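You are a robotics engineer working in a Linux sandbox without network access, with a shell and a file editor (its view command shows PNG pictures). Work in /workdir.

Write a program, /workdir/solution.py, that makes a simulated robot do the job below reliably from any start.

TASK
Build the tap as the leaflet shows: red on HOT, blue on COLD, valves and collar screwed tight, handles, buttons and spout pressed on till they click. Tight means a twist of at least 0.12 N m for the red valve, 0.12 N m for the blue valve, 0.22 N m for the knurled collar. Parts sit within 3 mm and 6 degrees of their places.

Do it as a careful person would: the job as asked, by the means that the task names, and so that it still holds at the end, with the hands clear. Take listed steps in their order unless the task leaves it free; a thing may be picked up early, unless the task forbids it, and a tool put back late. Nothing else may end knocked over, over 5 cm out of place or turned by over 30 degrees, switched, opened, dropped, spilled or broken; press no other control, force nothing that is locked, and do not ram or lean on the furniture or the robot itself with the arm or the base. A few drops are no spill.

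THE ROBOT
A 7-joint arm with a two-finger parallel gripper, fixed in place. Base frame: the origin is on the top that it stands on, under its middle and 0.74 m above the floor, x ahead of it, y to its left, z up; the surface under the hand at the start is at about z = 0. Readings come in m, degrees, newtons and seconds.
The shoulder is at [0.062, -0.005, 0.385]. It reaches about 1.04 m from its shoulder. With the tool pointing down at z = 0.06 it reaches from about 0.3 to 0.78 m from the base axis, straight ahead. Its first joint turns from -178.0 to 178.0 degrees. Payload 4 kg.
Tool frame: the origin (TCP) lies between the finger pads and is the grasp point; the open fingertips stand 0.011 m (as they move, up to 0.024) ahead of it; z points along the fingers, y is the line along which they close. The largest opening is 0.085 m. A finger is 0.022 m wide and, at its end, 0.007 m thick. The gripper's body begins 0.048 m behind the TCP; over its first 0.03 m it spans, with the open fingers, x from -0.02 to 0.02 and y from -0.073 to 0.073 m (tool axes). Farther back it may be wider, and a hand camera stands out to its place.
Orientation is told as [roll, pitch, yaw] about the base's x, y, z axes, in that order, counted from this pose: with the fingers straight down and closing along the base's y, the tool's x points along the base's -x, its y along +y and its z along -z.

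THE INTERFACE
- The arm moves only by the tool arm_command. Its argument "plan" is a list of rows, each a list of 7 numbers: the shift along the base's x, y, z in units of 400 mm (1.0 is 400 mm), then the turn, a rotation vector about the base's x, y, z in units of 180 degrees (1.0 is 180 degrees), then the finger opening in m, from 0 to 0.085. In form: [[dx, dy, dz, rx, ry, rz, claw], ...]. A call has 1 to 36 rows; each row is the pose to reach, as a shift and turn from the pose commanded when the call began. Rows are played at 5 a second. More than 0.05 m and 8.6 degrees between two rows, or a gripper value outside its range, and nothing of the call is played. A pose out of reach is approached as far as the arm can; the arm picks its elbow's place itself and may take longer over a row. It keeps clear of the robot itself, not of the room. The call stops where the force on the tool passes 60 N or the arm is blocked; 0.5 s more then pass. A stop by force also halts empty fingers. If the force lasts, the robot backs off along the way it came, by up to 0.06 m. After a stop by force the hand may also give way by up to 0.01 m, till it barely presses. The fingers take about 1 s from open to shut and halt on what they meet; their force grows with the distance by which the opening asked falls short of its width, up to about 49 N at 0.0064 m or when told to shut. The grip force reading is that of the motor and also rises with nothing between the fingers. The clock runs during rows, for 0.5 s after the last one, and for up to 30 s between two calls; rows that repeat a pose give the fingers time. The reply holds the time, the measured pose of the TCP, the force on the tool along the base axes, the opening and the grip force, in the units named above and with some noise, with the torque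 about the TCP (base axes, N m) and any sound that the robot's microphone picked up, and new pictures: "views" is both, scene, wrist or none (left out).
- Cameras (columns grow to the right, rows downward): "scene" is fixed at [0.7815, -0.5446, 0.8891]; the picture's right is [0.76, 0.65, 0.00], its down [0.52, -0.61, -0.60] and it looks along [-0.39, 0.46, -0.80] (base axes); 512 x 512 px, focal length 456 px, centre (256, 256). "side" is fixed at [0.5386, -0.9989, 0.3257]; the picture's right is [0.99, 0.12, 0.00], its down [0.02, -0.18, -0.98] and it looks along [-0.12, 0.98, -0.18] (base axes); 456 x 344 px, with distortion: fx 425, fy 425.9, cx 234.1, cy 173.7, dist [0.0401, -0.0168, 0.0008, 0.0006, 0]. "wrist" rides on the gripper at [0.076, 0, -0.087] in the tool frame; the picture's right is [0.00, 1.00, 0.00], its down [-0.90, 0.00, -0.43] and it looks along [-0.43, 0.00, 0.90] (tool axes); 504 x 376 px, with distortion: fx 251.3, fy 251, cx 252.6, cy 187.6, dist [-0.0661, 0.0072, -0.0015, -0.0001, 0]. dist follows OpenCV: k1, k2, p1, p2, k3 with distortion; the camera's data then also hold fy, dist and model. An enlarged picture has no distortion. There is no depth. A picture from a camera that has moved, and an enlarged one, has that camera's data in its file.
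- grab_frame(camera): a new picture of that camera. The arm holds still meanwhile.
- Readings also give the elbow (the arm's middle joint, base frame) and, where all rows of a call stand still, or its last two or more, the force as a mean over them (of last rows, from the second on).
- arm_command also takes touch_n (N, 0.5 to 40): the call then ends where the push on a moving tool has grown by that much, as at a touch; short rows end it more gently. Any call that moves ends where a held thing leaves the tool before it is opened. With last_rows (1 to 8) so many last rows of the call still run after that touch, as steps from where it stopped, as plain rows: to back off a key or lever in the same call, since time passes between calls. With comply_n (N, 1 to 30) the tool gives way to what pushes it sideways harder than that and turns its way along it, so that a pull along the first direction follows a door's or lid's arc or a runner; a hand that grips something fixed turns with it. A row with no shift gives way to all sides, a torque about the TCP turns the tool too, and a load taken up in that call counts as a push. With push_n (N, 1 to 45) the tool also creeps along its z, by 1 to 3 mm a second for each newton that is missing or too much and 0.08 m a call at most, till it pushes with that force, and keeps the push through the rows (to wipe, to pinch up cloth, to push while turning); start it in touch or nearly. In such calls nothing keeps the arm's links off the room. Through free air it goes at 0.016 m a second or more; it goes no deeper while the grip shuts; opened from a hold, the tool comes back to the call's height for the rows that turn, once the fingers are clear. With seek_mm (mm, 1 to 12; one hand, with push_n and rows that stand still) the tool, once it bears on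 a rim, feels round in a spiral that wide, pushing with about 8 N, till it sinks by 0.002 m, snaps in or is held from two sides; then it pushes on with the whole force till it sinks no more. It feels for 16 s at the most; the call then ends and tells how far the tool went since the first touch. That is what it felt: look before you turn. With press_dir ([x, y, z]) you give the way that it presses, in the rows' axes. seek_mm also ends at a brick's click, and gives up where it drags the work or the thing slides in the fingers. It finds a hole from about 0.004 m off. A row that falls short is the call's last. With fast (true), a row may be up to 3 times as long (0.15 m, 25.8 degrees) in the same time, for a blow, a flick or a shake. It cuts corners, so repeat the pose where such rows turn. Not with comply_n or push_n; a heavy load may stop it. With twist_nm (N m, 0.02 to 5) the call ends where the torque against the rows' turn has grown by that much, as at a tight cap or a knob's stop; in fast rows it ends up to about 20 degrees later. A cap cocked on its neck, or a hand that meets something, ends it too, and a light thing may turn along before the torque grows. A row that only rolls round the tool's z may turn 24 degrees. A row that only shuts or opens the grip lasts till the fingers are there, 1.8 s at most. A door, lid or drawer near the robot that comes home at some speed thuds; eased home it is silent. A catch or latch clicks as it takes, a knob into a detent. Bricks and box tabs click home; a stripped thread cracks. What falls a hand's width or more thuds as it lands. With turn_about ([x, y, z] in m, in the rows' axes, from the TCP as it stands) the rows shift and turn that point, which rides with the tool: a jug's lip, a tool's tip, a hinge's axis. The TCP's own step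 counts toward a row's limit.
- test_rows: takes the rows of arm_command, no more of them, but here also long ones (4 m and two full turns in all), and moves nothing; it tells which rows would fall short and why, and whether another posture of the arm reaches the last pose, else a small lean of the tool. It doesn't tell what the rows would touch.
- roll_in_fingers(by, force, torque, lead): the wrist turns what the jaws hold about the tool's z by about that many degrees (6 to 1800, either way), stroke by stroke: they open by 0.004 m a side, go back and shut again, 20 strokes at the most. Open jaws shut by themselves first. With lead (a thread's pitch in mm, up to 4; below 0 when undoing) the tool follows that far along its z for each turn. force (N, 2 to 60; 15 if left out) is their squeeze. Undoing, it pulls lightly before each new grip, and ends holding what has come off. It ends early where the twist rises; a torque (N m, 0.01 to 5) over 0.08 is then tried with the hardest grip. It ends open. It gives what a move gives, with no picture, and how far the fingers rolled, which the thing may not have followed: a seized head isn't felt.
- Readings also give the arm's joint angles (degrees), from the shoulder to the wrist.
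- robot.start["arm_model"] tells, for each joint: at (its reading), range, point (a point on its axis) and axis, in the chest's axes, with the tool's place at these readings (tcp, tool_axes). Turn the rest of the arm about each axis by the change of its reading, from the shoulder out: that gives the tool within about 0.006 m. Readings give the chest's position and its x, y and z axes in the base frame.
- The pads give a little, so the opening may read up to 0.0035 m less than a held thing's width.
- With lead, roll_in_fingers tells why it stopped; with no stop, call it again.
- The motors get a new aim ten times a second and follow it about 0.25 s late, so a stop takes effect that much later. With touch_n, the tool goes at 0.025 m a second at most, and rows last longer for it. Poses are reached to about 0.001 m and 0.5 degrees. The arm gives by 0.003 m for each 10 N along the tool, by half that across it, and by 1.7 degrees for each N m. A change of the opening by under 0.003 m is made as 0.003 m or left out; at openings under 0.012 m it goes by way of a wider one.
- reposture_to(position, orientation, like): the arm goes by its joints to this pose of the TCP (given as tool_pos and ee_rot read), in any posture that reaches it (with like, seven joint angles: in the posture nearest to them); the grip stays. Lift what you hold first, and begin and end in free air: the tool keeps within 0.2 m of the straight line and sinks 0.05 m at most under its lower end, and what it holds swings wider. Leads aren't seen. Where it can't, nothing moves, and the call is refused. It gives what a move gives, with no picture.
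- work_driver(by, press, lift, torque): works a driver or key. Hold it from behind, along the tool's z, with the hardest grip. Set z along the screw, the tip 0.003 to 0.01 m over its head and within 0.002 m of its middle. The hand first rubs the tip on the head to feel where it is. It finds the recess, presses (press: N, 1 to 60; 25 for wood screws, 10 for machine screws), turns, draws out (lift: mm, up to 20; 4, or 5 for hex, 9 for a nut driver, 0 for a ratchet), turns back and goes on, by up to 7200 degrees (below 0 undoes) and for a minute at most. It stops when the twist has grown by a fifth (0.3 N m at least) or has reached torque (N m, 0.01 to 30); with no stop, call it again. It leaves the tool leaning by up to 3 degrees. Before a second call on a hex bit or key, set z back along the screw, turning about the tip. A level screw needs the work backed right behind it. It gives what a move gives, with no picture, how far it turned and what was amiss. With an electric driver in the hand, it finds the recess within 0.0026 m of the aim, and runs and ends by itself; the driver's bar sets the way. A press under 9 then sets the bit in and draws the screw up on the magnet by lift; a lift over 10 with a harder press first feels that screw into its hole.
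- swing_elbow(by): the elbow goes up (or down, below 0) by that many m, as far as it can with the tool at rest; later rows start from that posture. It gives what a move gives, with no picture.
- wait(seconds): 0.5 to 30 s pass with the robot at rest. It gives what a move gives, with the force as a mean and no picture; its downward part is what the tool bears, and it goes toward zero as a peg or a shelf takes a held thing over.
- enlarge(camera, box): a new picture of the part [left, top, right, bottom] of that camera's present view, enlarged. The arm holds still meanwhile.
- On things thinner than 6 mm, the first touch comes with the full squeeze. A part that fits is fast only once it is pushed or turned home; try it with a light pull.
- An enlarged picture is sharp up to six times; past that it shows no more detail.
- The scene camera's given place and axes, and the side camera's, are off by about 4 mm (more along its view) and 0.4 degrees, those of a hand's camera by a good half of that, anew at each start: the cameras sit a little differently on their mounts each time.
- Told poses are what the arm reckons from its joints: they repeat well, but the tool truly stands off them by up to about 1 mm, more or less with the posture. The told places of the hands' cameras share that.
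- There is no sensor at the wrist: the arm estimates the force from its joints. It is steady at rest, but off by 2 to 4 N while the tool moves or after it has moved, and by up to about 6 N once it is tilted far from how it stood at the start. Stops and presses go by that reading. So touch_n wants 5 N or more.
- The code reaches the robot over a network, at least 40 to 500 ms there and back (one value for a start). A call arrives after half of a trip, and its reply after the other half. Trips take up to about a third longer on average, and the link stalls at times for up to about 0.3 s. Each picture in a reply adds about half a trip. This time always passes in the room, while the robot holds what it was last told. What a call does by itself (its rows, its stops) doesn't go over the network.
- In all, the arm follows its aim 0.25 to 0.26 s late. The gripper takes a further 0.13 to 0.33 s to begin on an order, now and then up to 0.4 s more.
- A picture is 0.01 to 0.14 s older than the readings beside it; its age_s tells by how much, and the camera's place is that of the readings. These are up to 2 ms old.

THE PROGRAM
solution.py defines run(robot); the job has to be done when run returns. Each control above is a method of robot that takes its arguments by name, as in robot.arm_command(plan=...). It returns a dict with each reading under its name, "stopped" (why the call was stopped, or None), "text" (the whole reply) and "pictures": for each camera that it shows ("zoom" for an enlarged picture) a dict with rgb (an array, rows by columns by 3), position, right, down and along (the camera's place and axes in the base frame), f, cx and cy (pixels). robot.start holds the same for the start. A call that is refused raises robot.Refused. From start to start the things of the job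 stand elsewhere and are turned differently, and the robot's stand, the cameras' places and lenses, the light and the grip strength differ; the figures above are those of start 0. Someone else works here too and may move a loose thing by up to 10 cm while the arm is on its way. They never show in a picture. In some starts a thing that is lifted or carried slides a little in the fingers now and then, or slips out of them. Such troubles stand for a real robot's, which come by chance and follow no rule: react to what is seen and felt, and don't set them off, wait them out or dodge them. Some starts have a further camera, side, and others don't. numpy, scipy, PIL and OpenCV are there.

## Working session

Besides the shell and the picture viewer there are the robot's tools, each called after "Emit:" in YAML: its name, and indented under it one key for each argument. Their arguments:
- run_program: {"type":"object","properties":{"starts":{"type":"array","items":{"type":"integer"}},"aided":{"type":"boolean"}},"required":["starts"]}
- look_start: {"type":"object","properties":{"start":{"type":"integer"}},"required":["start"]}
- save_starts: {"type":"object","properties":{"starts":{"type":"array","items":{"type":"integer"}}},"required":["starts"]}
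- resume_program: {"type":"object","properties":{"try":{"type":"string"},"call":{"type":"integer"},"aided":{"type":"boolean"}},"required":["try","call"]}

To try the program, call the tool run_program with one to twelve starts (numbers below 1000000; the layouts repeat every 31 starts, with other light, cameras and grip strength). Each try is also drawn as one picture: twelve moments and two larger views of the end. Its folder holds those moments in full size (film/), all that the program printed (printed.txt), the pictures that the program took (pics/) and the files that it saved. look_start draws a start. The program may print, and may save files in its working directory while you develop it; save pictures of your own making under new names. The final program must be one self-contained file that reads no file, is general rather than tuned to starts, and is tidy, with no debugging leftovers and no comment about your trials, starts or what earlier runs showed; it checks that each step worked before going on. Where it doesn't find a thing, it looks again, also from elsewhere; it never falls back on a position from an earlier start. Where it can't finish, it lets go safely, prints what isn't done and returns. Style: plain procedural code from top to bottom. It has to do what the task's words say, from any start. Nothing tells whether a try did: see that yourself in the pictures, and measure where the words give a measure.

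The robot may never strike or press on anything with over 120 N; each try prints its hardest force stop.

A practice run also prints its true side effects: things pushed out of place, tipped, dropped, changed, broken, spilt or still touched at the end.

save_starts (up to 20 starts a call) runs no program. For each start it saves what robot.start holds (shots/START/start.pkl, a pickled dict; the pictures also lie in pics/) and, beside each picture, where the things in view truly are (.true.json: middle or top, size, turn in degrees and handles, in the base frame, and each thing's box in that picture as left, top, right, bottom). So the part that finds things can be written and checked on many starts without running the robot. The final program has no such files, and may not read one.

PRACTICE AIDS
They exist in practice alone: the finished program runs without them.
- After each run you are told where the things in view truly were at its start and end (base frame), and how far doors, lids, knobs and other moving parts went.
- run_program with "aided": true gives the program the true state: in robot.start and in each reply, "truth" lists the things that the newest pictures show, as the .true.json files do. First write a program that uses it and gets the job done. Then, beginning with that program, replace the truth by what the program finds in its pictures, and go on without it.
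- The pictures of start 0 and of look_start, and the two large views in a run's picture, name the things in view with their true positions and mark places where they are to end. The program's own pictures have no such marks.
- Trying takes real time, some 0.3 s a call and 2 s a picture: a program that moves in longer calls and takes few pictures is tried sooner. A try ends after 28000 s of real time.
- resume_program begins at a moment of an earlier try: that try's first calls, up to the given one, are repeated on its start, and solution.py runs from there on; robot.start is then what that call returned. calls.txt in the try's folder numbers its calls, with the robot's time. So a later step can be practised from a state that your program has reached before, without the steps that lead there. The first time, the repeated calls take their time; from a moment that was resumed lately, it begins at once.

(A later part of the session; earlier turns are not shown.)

```bash
cd /workdir && wc -l src/*.py && cat src/a_geo.py src/b_see.py src/c_things.py
```

```text
  216 src/a_geo.py
  271 src/b_see.py
   81 src/c_things.py
  278 src/d_arm.py
  191 src/e_look.py
  126 src/f_plan.py
  291 src/g_job.py
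   50 src/h_run.py
 1504 total
"""Assemble the kitchen tap as its leaflet shows.

Shapes are given in mm; everything else is in m and degrees. A pose is a 4 x 4 matrix.
The tap's frame has its origin on the table under the middle column, x towards COLD and
y away from the labels. A part's frame has z along its axis, from the end that goes in first.
"""
import itertools
import math
import re
from types import SimpleNamespace

import cv2
import numpy as np
from scipy.spatial.transform import Rotation

MM = 0.001
X, Y, Z = np.eye(3)


# ---------------------------------------------------------------- poses

def shift(*vector):
    pose = np.eye(4)
    pose[:3, 3] = np.ravel(vector)
    return pose


def turn(axis, degrees):
    pose = np.eye(4)
    pose[:3, :3] = cv2.Rodrigues(np.asarray(axis, float) * math.radians(degrees))[0]
    return pose


def inverse(pose):
    return np.linalg.inv(pose)


def carry(pose, points):
    return np.asarray(points) @ pose[:3, :3].T + pose[:3, 3]


def norm(vectors):
    return np.linalg.norm(vectors, axis=-1)


def unit(vectors):
    return vectors / (norm(vectors)[..., None] + 1e-15)


def angle_between(a, b):
    return math.degrees(math.acos(np.clip(unit(a) @ unit(b), -1, 1)))


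def turn_between(start, end):
    """Rotation vector, in degrees about the base axes, from one pose to another."""
    return Rotation.from_matrix(end[:3, :3] @ start[:3, :3].T).as_rotvec(degrees=True)


def heading(vector):
    return math.degrees(math.atan2(vector[1], vector[0]))


def wrapped(degrees, period=360):
    return (degrees + period / 2) % period - period / 2


def ramp(values, low, high):
    return np.clip((values - low) / (high - low), 0, 1)


# ---------------------------------------------------------------- shapes

BRASS, RED, BLUE, WHITE, WOOD, PAPER, BACKGROUND, PLAIN = range(8)


def skin(rings, paints):
    """Mesh of quadrilaterals over a stack of closed rings, with one paint for each band."""
    a = np.asarray(rings) * MM
    b = np.roll(a, -1, axis=1)
    faces = np.stack([a[:-1], b[:-1], b[1:], a[1:]], axis=2)
    normals = unit(np.cross(b[1:] - a[:-1], a[1:] - b[:-1]))
    paint = np.repeat(np.array(paints)[:, None], a.shape[1], axis=1)
    edges = np.concatenate([np.stack([a[1:-1], b[1:-1]], 2), np.stack([a[:-1], a[1:]], 2)])
    sides = np.concatenate([np.stack([normals[:-1], normals[1:]], 2),
                            np.stack([normals, np.roll(normals, 1, axis=1)], 2)])
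    sharp = (sides[:, :, 0] * sides[:, :, 1]).sum(-1) < 0.82
    sharp[:len(a) - 2] |= paint[:-1] != paint[1:]
    return {'faces': faces.reshape(-1, 4, 3), 'normals': normals.reshape(-1, 3), 'paint': paint.ravel(),
            'edges': edges.reshape(-1, 2, 3), 'sides': sides.reshape(-1, 2, 3), 'sharp': sharp.ravel()}


def circle(facets):
    angles = np.linspace(0, 2 * math.pi, facets, endpoint=False)
    return np.c_[np.cos(angles), np.sin(angles), 0 * angles]


def turned(profile, facets):
    """Solid of revolution; a profile point is (radius, height, paint from there on)."""
    return skin([circle(facets) * r + Z * z for r, z, _ in profile], [p[2] for p in profile[:-1]])


def block(x, y, z, paint):
    corners = np.array([[x[0], y[0], 0], [x[1], y[0], 0], [x[1], y[1], 0], [x[0], y[1], 0]], float)
    middle = corners * 0 + corners.mean(0)
    return skin([middle + Z * z[0], corners + Z * z[0], corners + Z * z[1], middle + Z * z[1]], [paint] * 3)


def placed(mesh, pose):
    return dict(mesh, faces=carry(pose, mesh['faces']), edges=carry(pose, mesh['edges']),
                normals=mesh['normals'] @ pose[:3, :3].T, sides=mesh['sides'] @ pose[:3, :3].T)


def joined(*meshes):
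    return {key: np.concatenate([mesh[key] for mesh in meshes]) for key in meshes[0]}


def surface_points(mesh, spacing):
    points = []
    for a, b, c, d in mesh['faces']:
        s = np.linspace(0, 1, 2 + int(max(norm(b - a), norm(c - d)) / spacing))[:, None, None]
        t = np.linspace(0, 1, 2 + int(max(norm(d - a), norm(c - b)) / spacing))[None, :, None]
        points.append(((a + (b - a) * s) * (1 - t) + (d + (c - d) * s) * t).reshape(-1, 3))
    points = np.concatenate(points)
    return points[np.unique(np.round(points / (0.7 * spacing)), axis=0, return_index=True)[1]]


def painted(paint, *points):
    return [(r, z, paint) for r, z in points]


def valve_mesh(colour, facets, corner=30):
    """The cameras see the hexagon's corners 30 degrees from where the fingers and the table meet them."""
    barrel = painted(colour, (0, 0), (8, 0), (9.4, 1.5)) + painted(BRASS, (9.4, 6), (9.4, 20))
    hexagon = painted(BRASS, (0, 20), (13.85, 20), (13.85, 30), (0, 30))
    stem = painted(colour, (9.4, 30), (9.4, 32.5)) + painted(BRASS, (3.9, 32.5), (3.9, 54.9), (2.6, 56), (0, 56))
    return joined(turned(barrel, facets), placed(turned(hexagon, 6), turn(Z, corner)), turned(stem, facets))


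def shroud_mesh(_, facets):
    outside = painted(BRASS, (4.9, 16), (15, 16), (15, 0), (18.5, 0), (18.5, 13.8), (17.5, 14.5), (17.5, 19.2),
                      (17.1, 20))
    return turned(outside + painted(PLAIN, (4.9, 20), (4.9, 16)), facets)


def handle_mesh(colour, facets):
    hub = (painted(PLAIN, (0, 12), (4.3, 12)) + painted(colour, (4.3, 0), (11, 0))
           + painted(BRASS, (11, 5.6), (11, 21.1), (10.55, 22), (6.9, 22), (6.3, 20.5), (6.3, 15), (0, 15)))
    arm = painted(BRASS, (4.15, 10.3)) + painted(colour, (4.15, 19.1), (5.85, 22.25), (5.85, 26), (2.85, 29), (0, 29))
    arms = [placed(turned(arm, facets // 2), turn(Z, yaw) @ shift(0, 0, 14 * MM) @ turn(Y, 90))
            for yaw in range(0, 360, 90)]
    return joined(turned(hub, facets), *arms)


def button_mesh(colour, facets):
    peg = painted(PLAIN, (0, 0), (4.8, 0), (5.7, 1))
    return turned(peg + painted(colour, (5.7, 5.4), (9.46, 5.4), (9.46, 13.4), (7, 16), (0, 16)), facets)


def liner_mesh(_, facets):
    outside = painted(WHITE, (10.8, 0), (12.9, 0), (12.9, 22.6), (16, 22.6), (16, 31.2), (12.1, 31.2))
    return turned(outside + painted(PLAIN, (10.8, 30.15), (10.8, 0)), facets)


def collar_mesh(_, facets):
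    outside = painted(BRASS, (11, 21), (17.5, 21), (17.5, 0), (21.4, 0), (21.4, 23.6), (20.8, 24.2), (12.2, 24.2))
    return turned(outside + painted(PLAIN, (11, 22.9), (11, 21)), facets)


def spout_line(length):
    """Pose on the spout's centre line, so many mm from its foot; the nozzle is towards -y."""
    bent = np.clip(length - 92.5, 0, 50 * math.pi)
    return (shift(0, -50 * MM, min(length, 92.5) * MM) @ turn(X, math.degrees(bent / 50))
            @ shift(0, 50 * MM, max(length - 92.5 - bent, 0) * MM))


def spout_mesh(_, facets):
    leg = [(10.4, s) for s in range(2, 90, 12)]
    bend = [(10.4, s) for s in np.linspace(92.5, 92.5 + 50 * math.pi, facets)]
    profile = [(0, 0), (9, 0)] + leg + bend + [(10.4, 257.5), (12, 257.5), (12, 270.5), (0, 270.5)]
    rings = [carry(spout_line(s), circle(facets) * r * MM) / MM for r, s in profile]
    return skin(rings, [BRASS] * (len(rings) - 1))


def column_mesh(x, facets):
    side = [(26, 20), (26, 24), (18.45, 29), (18.45, 68.8), (18, 70), (11.25, 70), (10.05, 68.7), (10.05, 50)]
    middle = [(20, 20), (20, 69.3), (19.4, 70), (17.1, 70), (17.1, 80.8), (16.3, 82), (14.2, 82), (13, 81), (13, 50)]
    return placed(turned(painted(BRASS, (0, 20), *(side if x else middle), (0, 50)), facets), shift(x * MM, 0, 0))


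def body_mesh(facets):
    pipes = [placed(turned(painted(BRASS, (9, 18), (9, 73)), facets), shift(0, 0, 35 * MM) @ turn(Y, side))
             for side in (-90, 90)]
    return joined(*pipes, *[column_mesh(x, facets) for x in (-90, 0, 90)])


def labels_mesh():
    labels = [(block(x, (-45, -31), (20, 20.2), colour), block(x, (-50.2, -50), (5, 15), colour))
              for x, colour in (((-112, -68), RED), ((68, 112), BLUE))]
    return joined(*itertools.chain(*labels))


def wood_mesh(length, width, height):
    """A wooden block with the two tabs that bolt it to the table."""
    tabs = [block(sorted([side * length / 2, side * (length / 2 + 21)]), (-11, 11), (0, 4), PLAIN) for side in (-1, 1)]
    return joined(block((-length / 2, length / 2), (-width / 2, width / 2), (0, height), WOOD), *tabs)


def leaflet_mesh():
    """A leaning sheet, ruled into panels, on a flat foot."""
    panels = [block((x, x + 81), (-0.5, 0), z, PAPER) for x in np.arange(-202.5, 200, 81) for z in ((9, 141), (141, 273))]
    sheet = joined(block((-210, 210), (0, 2), (0, 304), PAPER), *panels)
    return joined(placed(sheet, shift(0, -96 * MM, 0) @ turn(X, -30)), block((-210, 210), (-90, 96), (0, 2), PLAIN))


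def middle_of(mesh):
    return (mesh['faces'].min((0, 1)) + mesh['faces'].max((0, 1))) / 2


# ---------------------------------------------------------------- pictures

def camera_pose(picture):
    pose = shift(picture['position'])
    axes = np.array([picture['right'], picture['down'], picture['along']], float).T
    pose[:3, :3] = Rotation.from_matrix(axes).as_matrix()
    return pose


def pixels(view, points):
    local = carry(inverse(view.pose), points)
    return view.f * local[..., :2] / np.maximum(local[..., 2:], 1e-3) + view.centre


def rays(view, uv):
    return np.c_[(uv - view.centre) / view.f, np.ones(len(uv))]


def on_level(view, uv, height):
    way = rays(view, uv) @ view.pose[:3, :3].T
    return view.pose[:3, 3] + way * (height - view.pose[2, 3]) / np.minimum(way[:, 2:], -1e-3)


def in_picture(view, uv, border=0):
    return ((uv >= border) & (uv < np.array(view.rgb.shape[1::-1]) - border)).all(-1)


def gradient_tensor(rgb):
    smooth = cv2.GaussianBlur(rgb.astype(np.float32), (0, 0), 0.9)
    gx, gy = cv2.Sobel(smooth, -1, 1, 0) / 8, cv2.Sobel(smooth, -1, 0, 1) / 8
    return np.dstack([(gx * gx - gy * gy).sum(2), 2 * (gx * gy).sum(2)])


def cast(view, mesh, uv):
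    """Depth and paint of the mesh's nearest face at each pixel."""
    local = placed(mesh, inverse(view.pose))
    reach = (local['normals'] * local['faces'][:, 0]).sum(1)
    corners = view.f * local['faces'][..., :2] / np.maximum(local['faces'][..., 2:], 1e-3) + view.centre
    keep = (reach < 0) & (corners.max(1) >= uv.min(0)).all(1) & (corners.min(1) <= uv.max(0)).all(1)
    corners, span = corners[keep], np.roll(corners[keep], -1, axis=1) - corners[keep]
    lines = np.stack([span[..., 1], -span[..., 0],
                      span[..., 0] * corners[..., 1] - span[..., 1] * corners[..., 0]], 0).transpose(2, 0, 1)
    inside = (np.c_[uv, np.ones(len(uv))] @ lines >= -1e-6).all(0)
    slope = rays(view, uv) @ local['normals'][keep].T
    depth = np.c_[np.where(inside, reach[keep] / np.minimum(slope, -1e-9), np.inf), np.full(len(uv), 1e3)]
    return depth.min(1), np.append(local['paint'][keep], BACKGROUND)[depth.argmin(1)]


def contour(view, mesh, spacing, cover=None):
    """Points on the edges of a mesh that the camera can see, and their normals in the picture."""
    edges = mesh['edges']
    facing = np.einsum('eij,ej->ei', mesh['sides'], view.pose[:3, 3] - edges.mean(1)) > 0
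    edges = edges[np.where(mesh['sharp'], facing.any(1), facing[:, 0] != facing[:, 1])]
    ends = pixels(view, edges)
    run = np.append(0, np.cumsum(np.minimum(norm(ends[:, 1] - ends[:, 0]), 1000)))
    along = np.interp(np.arange(spacing / 2, run[-1], spacing), run, np.arange(len(run)))
    index = along.astype(int)
    points = edges[index, 0] + (edges[index, 1] - edges[index, 0]) * (along - index)[:, None]
    normals = unit(ends[index, 1] - ends[index, 0])[:, ::-1] * [1, -1]
    uv = pixels(view, points)
    seen = in_picture(view, uv, 3)
    if seen.any():
        depth = cast(view, joined(mesh, cover) if cover else mesh, uv[seen])[0]
        seen[seen] = carry(inverse(view.pose), points[seen])[:, 2] < depth + 0.4 * MM
    return points[seen], normals[seen]


def edge_offsets(view, uv, normals, width):
    """For each contour point, how far along its normal the picture has an edge, and how surely."""
    steps = np.arange(-int(2.5 * width) - 2, int(2.5 * width) + 3)
    at = (uv[:, None] + normals[:, None] * steps[:, None] - 0.5).astype(np.float32)
    tensor = cv2.remap(view.tensor, at, None, cv2.INTER_LINEAR)
    nx, ny = normals[:, :1], normals[:, 1:]
    aligned = tensor[..., 0] * (nx * nx - ny * ny) + tensor[..., 1] * 2 * nx * ny
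    strength = np.sqrt(np.maximum(aligned, 0))
    before, here, after = strength[:, :-2], strength[:, 1:-1], strength[:, 2:]
    peak = (here > before) & (here >= after) & (aligned > 0.7 * norm(tensor))[:, 1:-1]
    offsets = steps[1:-1] + np.clip(0.5 * (before - after) / np.minimum(before + after - 2 * here, -1e-6), -1, 1)
    weights = peak * ramp(here, view.grain, 3 * view.grain) * np.exp(-0.5 * (offsets / width) ** 2)
    return (weights * offsets).sum(1) / (weights.sum(1) + 1e-9), weights.max(1)


def fit(views, mesh, pose, play, start=2 * MM, axes=np.eye(4), others=(), sway=(0, 0, 0, 0, 0, 0)):
    """Move a mesh till its edges lie on those in the pictures.

    play is how far it may be off: three shifts and three turns, along the given axes. sway is the same
    for the camera on its mount. Returns the pose and the share of the contour that was found.
    """
    scale = np.array([*play, *sway]) * np.tile(np.repeat([1, math.pi / 180], 3), 2)
    middle = middle_of(mesh)
    covers = [joined(view.arm, *others) for view in views]
    moved = np.zeros(12)
    for blur in np.geomspace(start, 0.15 * MM, 6):
        outlines = [contour(view, placed(mesh, pose), 4, cover) for view, cover in zip(views, covers)]
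        outlines = [(view, carry(inverse(pose), points), normals)
                    for view, (points, normals) in zip(views, outlines) if len(points) > 10]
        if not outlines:
            return pose, 0.0
        for _ in range(4):
            pivot = carry(pose, middle)
            matrix, target, found = np.eye(12), -moved, []
            for view, points, normals in outlines:
                points = carry(pose, points)
                uv, local = pixels(view, points), carry(inverse(view.pose), points)
                width = max(blur * view.f / local[:, 2].mean(), 1.0)
                offsets, weights = edge_offsets(view, uv, normals, width)
                seen = np.c_[normals * view.f, -((uv - view.centre) * normals).sum(1)] / local[:, 2:]
                push = seen @ view.pose[:3, :3].T
                rows = np.c_[push @ axes[:3, :3], np.cross(points - pivot, push) @ axes[:3, :3],
                             -seen, -np.cross(local, seen)] * scale / width
                matrix = matrix + 0.1 * (rows.T * weights) @ rows
                target = target + 0.1 * (rows.T * weights) @ offsets / width
                found.append(weights)
            step = np.linalg.solve(matrix, target)
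            moved = moved + step
            slide, spin, camera_slide, camera_spin = (step * scale).reshape(4, 3)
            pose = shift(pivot + axes[:3, :3] @ slide) @ turn(axes[:3, :3] @ spin, 180 / math.pi) @ shift(-pivot) @ pose
            for view in views:
                view.pose = view.pose @ shift(camera_slide) @ turn(camera_spin, 180 / math.pi)
    return pose, float(np.concatenate(found).mean())


def new_view(picture, pose, grey, arm):
    tensor = gradient_tensor(picture['rgb'])
    grain = max(1.5, 2.5 * math.sqrt(np.percentile(norm(tensor), 30)))
    return SimpleNamespace(rgb=picture['rgb'], pose=pose, f=picture['f'], tensor=tensor, grain=grain, grey=grey,
                           centre=np.array([picture['cx'], picture['cy']], float), arm=arm, layers={},
                           clear=np.ones(tensor.shape[:2], np.float32))


def common_colour(rgb):
    return np.median(np.log(rgb[rgb.max(2) > 70] + 12.0), axis=0)


def hide(view, mesh, border):
    """Mark what a mesh covers in the picture, and so many pixels round it, as telling nothing."""
    local = placed(mesh, inverse(view.pose))
    front = ((local['normals'] * local['faces'][:, 0]).sum(1) < 0) & (local['faces'][..., 2] > 0.01).all(1)
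    covered = np.zeros(view.clear.shape, np.uint8)
    for corners in np.round(8 * pixels(view, mesh['faces'][front]) - 4).astype(np.int32):
        cv2.fillConvexPoly(covered, corners, 1, shift=3)
    view.clear[cv2.dilate(covered, None, iterations=border) > 0] = 0


def evidence(rgb, grey):
    """Layers from -1 to 1: for each paint how far a pixel speaks for it, then the direction of edges."""
    r, g, b = np.moveaxis(np.log(rgb.astype(np.float32) + 12) - grey, 2, 0)
    lit = ramp(np.maximum(r, b), -1.6, -1.2)
    red, blue = lit * ramp(r - 1.25 * g + 0.25 * b, 0.2, 0.4), lit * ramp(b - r, 0.25, 0.55)
    warm = lit * ramp(r - b, 0.08, 0.24) * ramp(r - g, -0.03, 0.03) * (1 - red)
    gold = warm * ramp(g - b, 0.25, 0.5)
    surround = np.log(cv2.medianBlur(rgb[..., 1], 31) + 12.0) - grey[1]
    white = ramp(g - surround, 0.04, 0.22) * (1 - ramp(r - b, 0.12, 0.24))
    tensor = gradient_tensor(rgb)
    strength = np.sqrt(norm(tensor))
    edges = tensor * (ramp(strength, 2, 10) / (strength ** 2 + 1e-6))[..., None]
    printed = ramp(cv2.blur(ramp(strength, 3, 8), (7, 7)), 0.2, 0.6) * (1 - gold)
    paints = [warm + gold, 2 * red, 2 * blue, 2 * white, 2 * warm - gold, 2 * printed,
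              np.maximum(2 - warm - gold - 2 * red - 2 * blue, 0), 1 + 0 * g]
    return np.dstack([np.dstack(paints) - 1, edges]).astype(np.float32)


def layers_at(view, point, step):
    """The picture's evidence at about one pixel for each step at that point, and its scale."""
    scale = min(1.0, 2 ** (round(2 * math.log2(norm(point - view.pose[:3, 3]) / (view.f * step))) / 2))
    if scale not in view.layers:
        view.layers[scale] = evidence(cv2.resize(view.rgb, None, fx=scale, fy=scale, interpolation=cv2.INTER_AREA),
                                      view.grey)
    clear = cv2.resize(view.clear, None, fx=scale, fy=scale, interpolation=cv2.INTER_AREA)
    return np.pad(view.layers[scale] * clear[..., None], ((1, 1), (1, 1), (0, 0))), scale


def paint_samples(view, mesh, count, cover=None):
    """Points spread over what the camera sees of a mesh and just round it, with their paints."""
    corners = pixels(view, mesh['faces'].reshape(-1, 3))
    low, high = corners.min(0), corners.max(0)
    spacing = math.sqrt((high - low).prod() / count)
    grid = np.stack(np.meshgrid(*[np.arange(a - 1.5 * spacing, b + 2 * spacing, spacing)
                                  for a, b in zip(low, high)]), axis=-1)
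    uv = grid.reshape(-1, 2)
    shaded = (mesh['paint'] == WHITE) & (mesh['normals'][:, 2] < 0.6)
    depth, paints = cast(view, dict(mesh, paint=np.where(shaded, PLAIN, mesh['paint'])), uv)
    on = paints != BACKGROUND
    keep = cv2.dilate(on.reshape(grid.shape[:2]).astype(np.uint8), None, iterations=2).ravel() > 0
    depth[~on] = depth[on].max(initial=0.01)
    if cover:
        keep &= cast(view, cover, uv)[0] > depth
    keep &= paints != PLAIN
    return carry(view.pose, rays(view, uv) * depth[:, None])[keep], paints[keep]


def search(view, mesh, poses, step, reach):
    """Slide each pose over the table by up to reach; returns the score and pose of the best match."""
    layers, scale = layers_at(view, carry(poses[0], middle_of(mesh)), step)
    line = np.arange(-reach, reach + step / 2, step)
    slides = np.stack(np.meshgrid(line, line, 0), axis=-1).reshape(-1, 3)
    lens = np.array([[view.f * scale, 0, view.centre[0] * scale + 1], [0, view.f * scale, view.centre[1] * scale + 1],
                     [0, 0, 1]]) @ view.pose[:3, :3].T
    best = (-1, poses[0])
    for pose in poses:
        shown = placed(mesh, pose)
        spots, paints = paint_samples(view, shown, 130)
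        rim, normals = contour(view, shown, 2 / scale)
        if len(rim) < 8:
            continue
        points = np.concatenate([spots, rim]) - view.pose[:3, 3]
        u, v, w = (lens @ points.T).astype(np.float32)[..., None] + (lens @ slides.T).astype(np.float32)[:, None]
        cells = (np.clip(v / w, 0, len(layers) - 1).astype(int) * layers.shape[1]
                 + np.clip(u / w, 0, layers.shape[1] - 1).astype(int)) * layers.shape[2]
        weights = 1 / np.bincount(paints)[paints] / len(set(paints))
        colour = weights @ layers.take(cells[:len(spots)] + paints[:, None])
        nx, ny = normals.T
        edges = ((nx * nx - ny * ny) @ layers.take(cells[len(spots):] + 8)
                 + 2 * nx * ny @ layers.take(cells[len(spots):] + 9)) / len(rim)
        scores = 0.3 * colour + 0.7 * edges
        if scores.max() > best[0]:
            best = (scores.max(), shift(slides[scores.argmax()]) @ pose)
    return best


def blobs(view, paint, height, step, spacing, within):
    """Places at that height, the strongest first, where the picture shows a paint."""
    layers, scale = layers_at(view, on_level(view, np.array([view.rgb.shape[1::-1]]) / 2, height)[0], step)
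    strength = cv2.GaussianBlur(np.maximum(layers[..., paint], 0), (0, 0), 1.5)
    rows, columns = np.nonzero(strength > 0.1)
    points = on_level(view, (np.c_[columns, rows] - 0.5) / scale, height)[np.argsort(-strength[rows, columns])]
    points, places = points[within(points)], []
    while len(points):
        places.append(points[0])
        points = points[norm(points - points[0]) > spacing]
    return places


def colour_match(view, mesh, others=()):
    """From 0 to 1, how well the least fitting of a mesh's paints shows in the picture."""
    layers, scale = layers_at(view, middle_of(mesh), MM)
    spots, paints = paint_samples(view, mesh, 500, joined(view.arm, *others))
    uv = pixels(view, spots)
    seen = in_picture(view, uv, 1) & (paints != BACKGROUND)
    columns, rows = (uv[seen] * scale + 1).astype(int).T
    values, paints = layers[rows, columns, paints[seen]], paints[seen]
    return min([(1 + values[paints == p].mean()) / 2 for p in set(paints) if (paints == p).sum() > 5], default=0)


def letter_turn(view, button, paint):
    """By how many degrees a button must be turned about its axis for x to be its letter's right, and how surely."""
    x, y = np.meshgrid(*[np.arange(-5.5, 5.55, 0.1)] * 2)
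    if paint == RED:
        ink = (abs(x) < 3.3) & (abs(y) < 4) & ((abs(x) > 1.6) | (abs(y) < 0.7))
    else:
        ink = (abs(np.hypot(x, y) - 2.9) < 0.75) & ((x < 0) | (abs(y) > 1.2))
    letter = cv2.GaussianBlur(ink.astype(np.float32), (0, 0), 2)[8:-8, 8:-8]
    face, green = np.dstack([x, y, 16 + 0 * x]) * MM, view.rgb[..., 1].astype(np.float32)
    scores = []
    for degrees in range(-180, 180):
        uv = pixels(view, carry(button @ turn(Z, degrees), face)) - 0.5
        patch = cv2.remap(green, uv.astype(np.float32), None, cv2.INTER_LINEAR)
        scores.append(cv2.matchTemplate(patch, letter, cv2.TM_CCOEFF_NORMED).max())
    return int(np.argmax(scores)) - 180, max(scores)


def ink_share(view, labels, others):
    """How much of the labels' places shows their colours."""
    layers, scale = layers_at(view, middle_of(labels), 0.5 * MM)
    spots, paints = paint_samples(view, labels, 6000)
    uv = pixels(view, spots)
    seen = in_picture(view, uv, 1) & (paints != BACKGROUND)
    columns, rows = (uv[seen] * scale + 1).astype(int).T
    return np.maximum(layers[rows, columns, paints[seen]], 0).sum() / max(seen.sum(), 1)


# ---------------------------------------------------------------- things

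ROUND = range(0, 360, 15)


def resting(mesh, tilt, yaw):
    """Pose of a mesh that is tipped by that much and rests with its middle over the origin."""
    pose = turn(Z, yaw) @ tilt @ shift(-middle_of(mesh))
    return shift(0, 0, -carry(pose, mesh['faces'])[..., 2].min()) @ pose


def new_thing(name, mesh, rough, paint, step, reach, rests):
    """step and reach tell how finely and how far round a patch of its paint a thing is looked for."""
    return SimpleNamespace(name=name, kind=name, mesh=mesh, rough=rough, paint=paint, step=step * MM, reach=reach * MM,
                           rests=rests, tumbles=[], points=surface_points(rough, min(step, 6) * MM), pose=None,
                           size=norm(np.ptp(mesh['faces'], axis=(0, 1))), last_seen=None, done=False)


def new_fixtures():
    board, rack, holder = wood_mesh(280, 100, 20), wood_mesh(120, 40, 16), wood_mesh(50, 50, 32)
    sheet, half_round = leaflet_mesh(), [turn(Z, yaw) for yaw in range(0, 180, 12)]
    return (new_thing('tap', joined(body_mesh(32), board), joined(body_mesh(10), board), BRASS, 7, 70, half_round),
            new_thing('leaflet', sheet, sheet, PAPER, 8, 110, [turn(Z, yaw) for yaw in range(-32, 33, 4)]),
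            new_thing('rack', rack, rack, WOOD, 5, 50, half_round),
            new_thing('holder', holder, holder, WOOD, 4, 30, half_round))


def waist(centre, width, depth, turns, across=X, cost=0):
    """Places to grip, repeated round a part's axis; depth is how far the pads reach below the centre."""
    return [SimpleNamespace(centre=carry(turn(Z, degrees), centre) * MM, across=carry(turn(Z, degrees), across),
                            width=width * MM, depth=depth * MM, cost=cost) for degrees in turns]


def new_part(kind, paint, x):
    """landing is the height at which a part comes to rest on the tap, home that at which it is fast."""
    make, step, reach, period, tilts, landing, home = {
        'valve': (valve_mesh, 3, 33, 60, [(X, 90), (X, 0)], 55, 50),
        'shroud': (shroud_mesh, 2.5, 20, 15, [(X, 0), (X, 90), (X, 180)], 70, 70),
        'handle': (handle_mesh, 3, 33, 90, [(X, 0), (X, 180), (X, 27), (X, 153)], 94.8, 93),
        'button': (button_mesh, 2, 12, 15, [(X, 0), (X, 90), (X, 50), (X, 180)], 112, 110),
        'liner': (liner_mesh, 2.5, 20, 15, [(X, 0), (X, 82), (X, 180)], 79, 60),
        'collar': (collar_mesh, 2.5, 25, 15, [(X, 0), (X, 90), (X, 180)], 75.2, 70.5),
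        'spout': (spout_mesh, 5, 90, 360, [(X, 3), (Y, 90), (Y, -90)], 54.5, 52.5)}[kind]
    mesh = make(paint, 32)
    solid = valve_mesh(paint, 32, 0) if kind == 'valve' else mesh
    rests = [[resting(solid, turn(axis, tilt), yaw) for yaw in range(0, 360 if tilt % 180 else period, 15)]
             for axis, tilt in tilts]
    if kind == 'spout':
        rests[0] = [shift(0, 0, 4 * MM) @ rest for rest in rests[0]]
    name = {RED: 'red ', BLUE: 'blue '}.get(paint, '') + kind + {-90: ' on HOT', 0: '', 90: ' on COLD'}[x]
    part = new_thing(name, mesh, make(paint, 12), paint, step, reach, rests[0])
    part.kind, part.solid, part.tumbles = kind, solid, sum(rests[1:], [])
    part.x, part.landing, part.home = x * MM, landing * MM, home * MM
    part.spins = {'handle': (0, 90, 180, 270), 'button': (0, 180) if paint == RED else (0,), 'spout': (0,)}.get(kind, ROUND)
    part.waists = {
        'valve': (waist((0, 0, 33), 27.7, 10, range(0, 360, 60)) + waist((0, 0, 33), 24, 10, range(30, 360, 60))
                  + waist((0, 0, 28), 56, 5.5, [0], Z, 1) + waist((0, 0, 28), 56, 5.5, [0], -Z, 1)),
        'shroud': waist((0, 0, 10), 37, 7, ROUND),
        'handle': (waist((0, 0, 14), 58, 9, range(0, 360, 90)) + waist((0, 24, 14), 11.7, 8, range(0, 360, 90))
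                   + waist((0, 24, 14), 11.7, 8, range(0, 360, 90), -X)),
        'button': waist((0, 0, 10), 19, 4.5, ROUND),
        'liner': waist((0, 0, 27), 32, 4.5, ROUND),
        'collar': waist((0, 0, 17), 42.8, 7.5, ROUND),
        'spout': (waist((0, -3, 105), 21, 15, [0]) + waist((0, -3, 105), 21, 15, [0], -X, 1)
                  + waist((0, -4.8, 114), 21, 12, [0], X, 1) + waist((0, -4.8, 114), 21, 12, [0], -X, 2)
                  + waist((0, 0, 75), 21, 8, ROUND, X, 3))}[kind]
    return part


def new_parts():
    """The parts in the order of the leaflet."""
    return [new_part(*part) for part in (
        ('valve', RED, -90), ('valve', BLUE, 90), ('shroud', BRASS, -90), ('shroud', BRASS, 90),
        ('handle', RED, -90), ('handle', BLUE, 90), ('button', RED, -90), ('button', BLUE, 90),
        ('liner', WHITE, 0), ('collar', BRASS, 0), ('spout', BRASS, 0))]


def centre_of(thing, pose=None):
    return carry(thing.pose if pose is None else pose, middle_of(thing.mesh))
```

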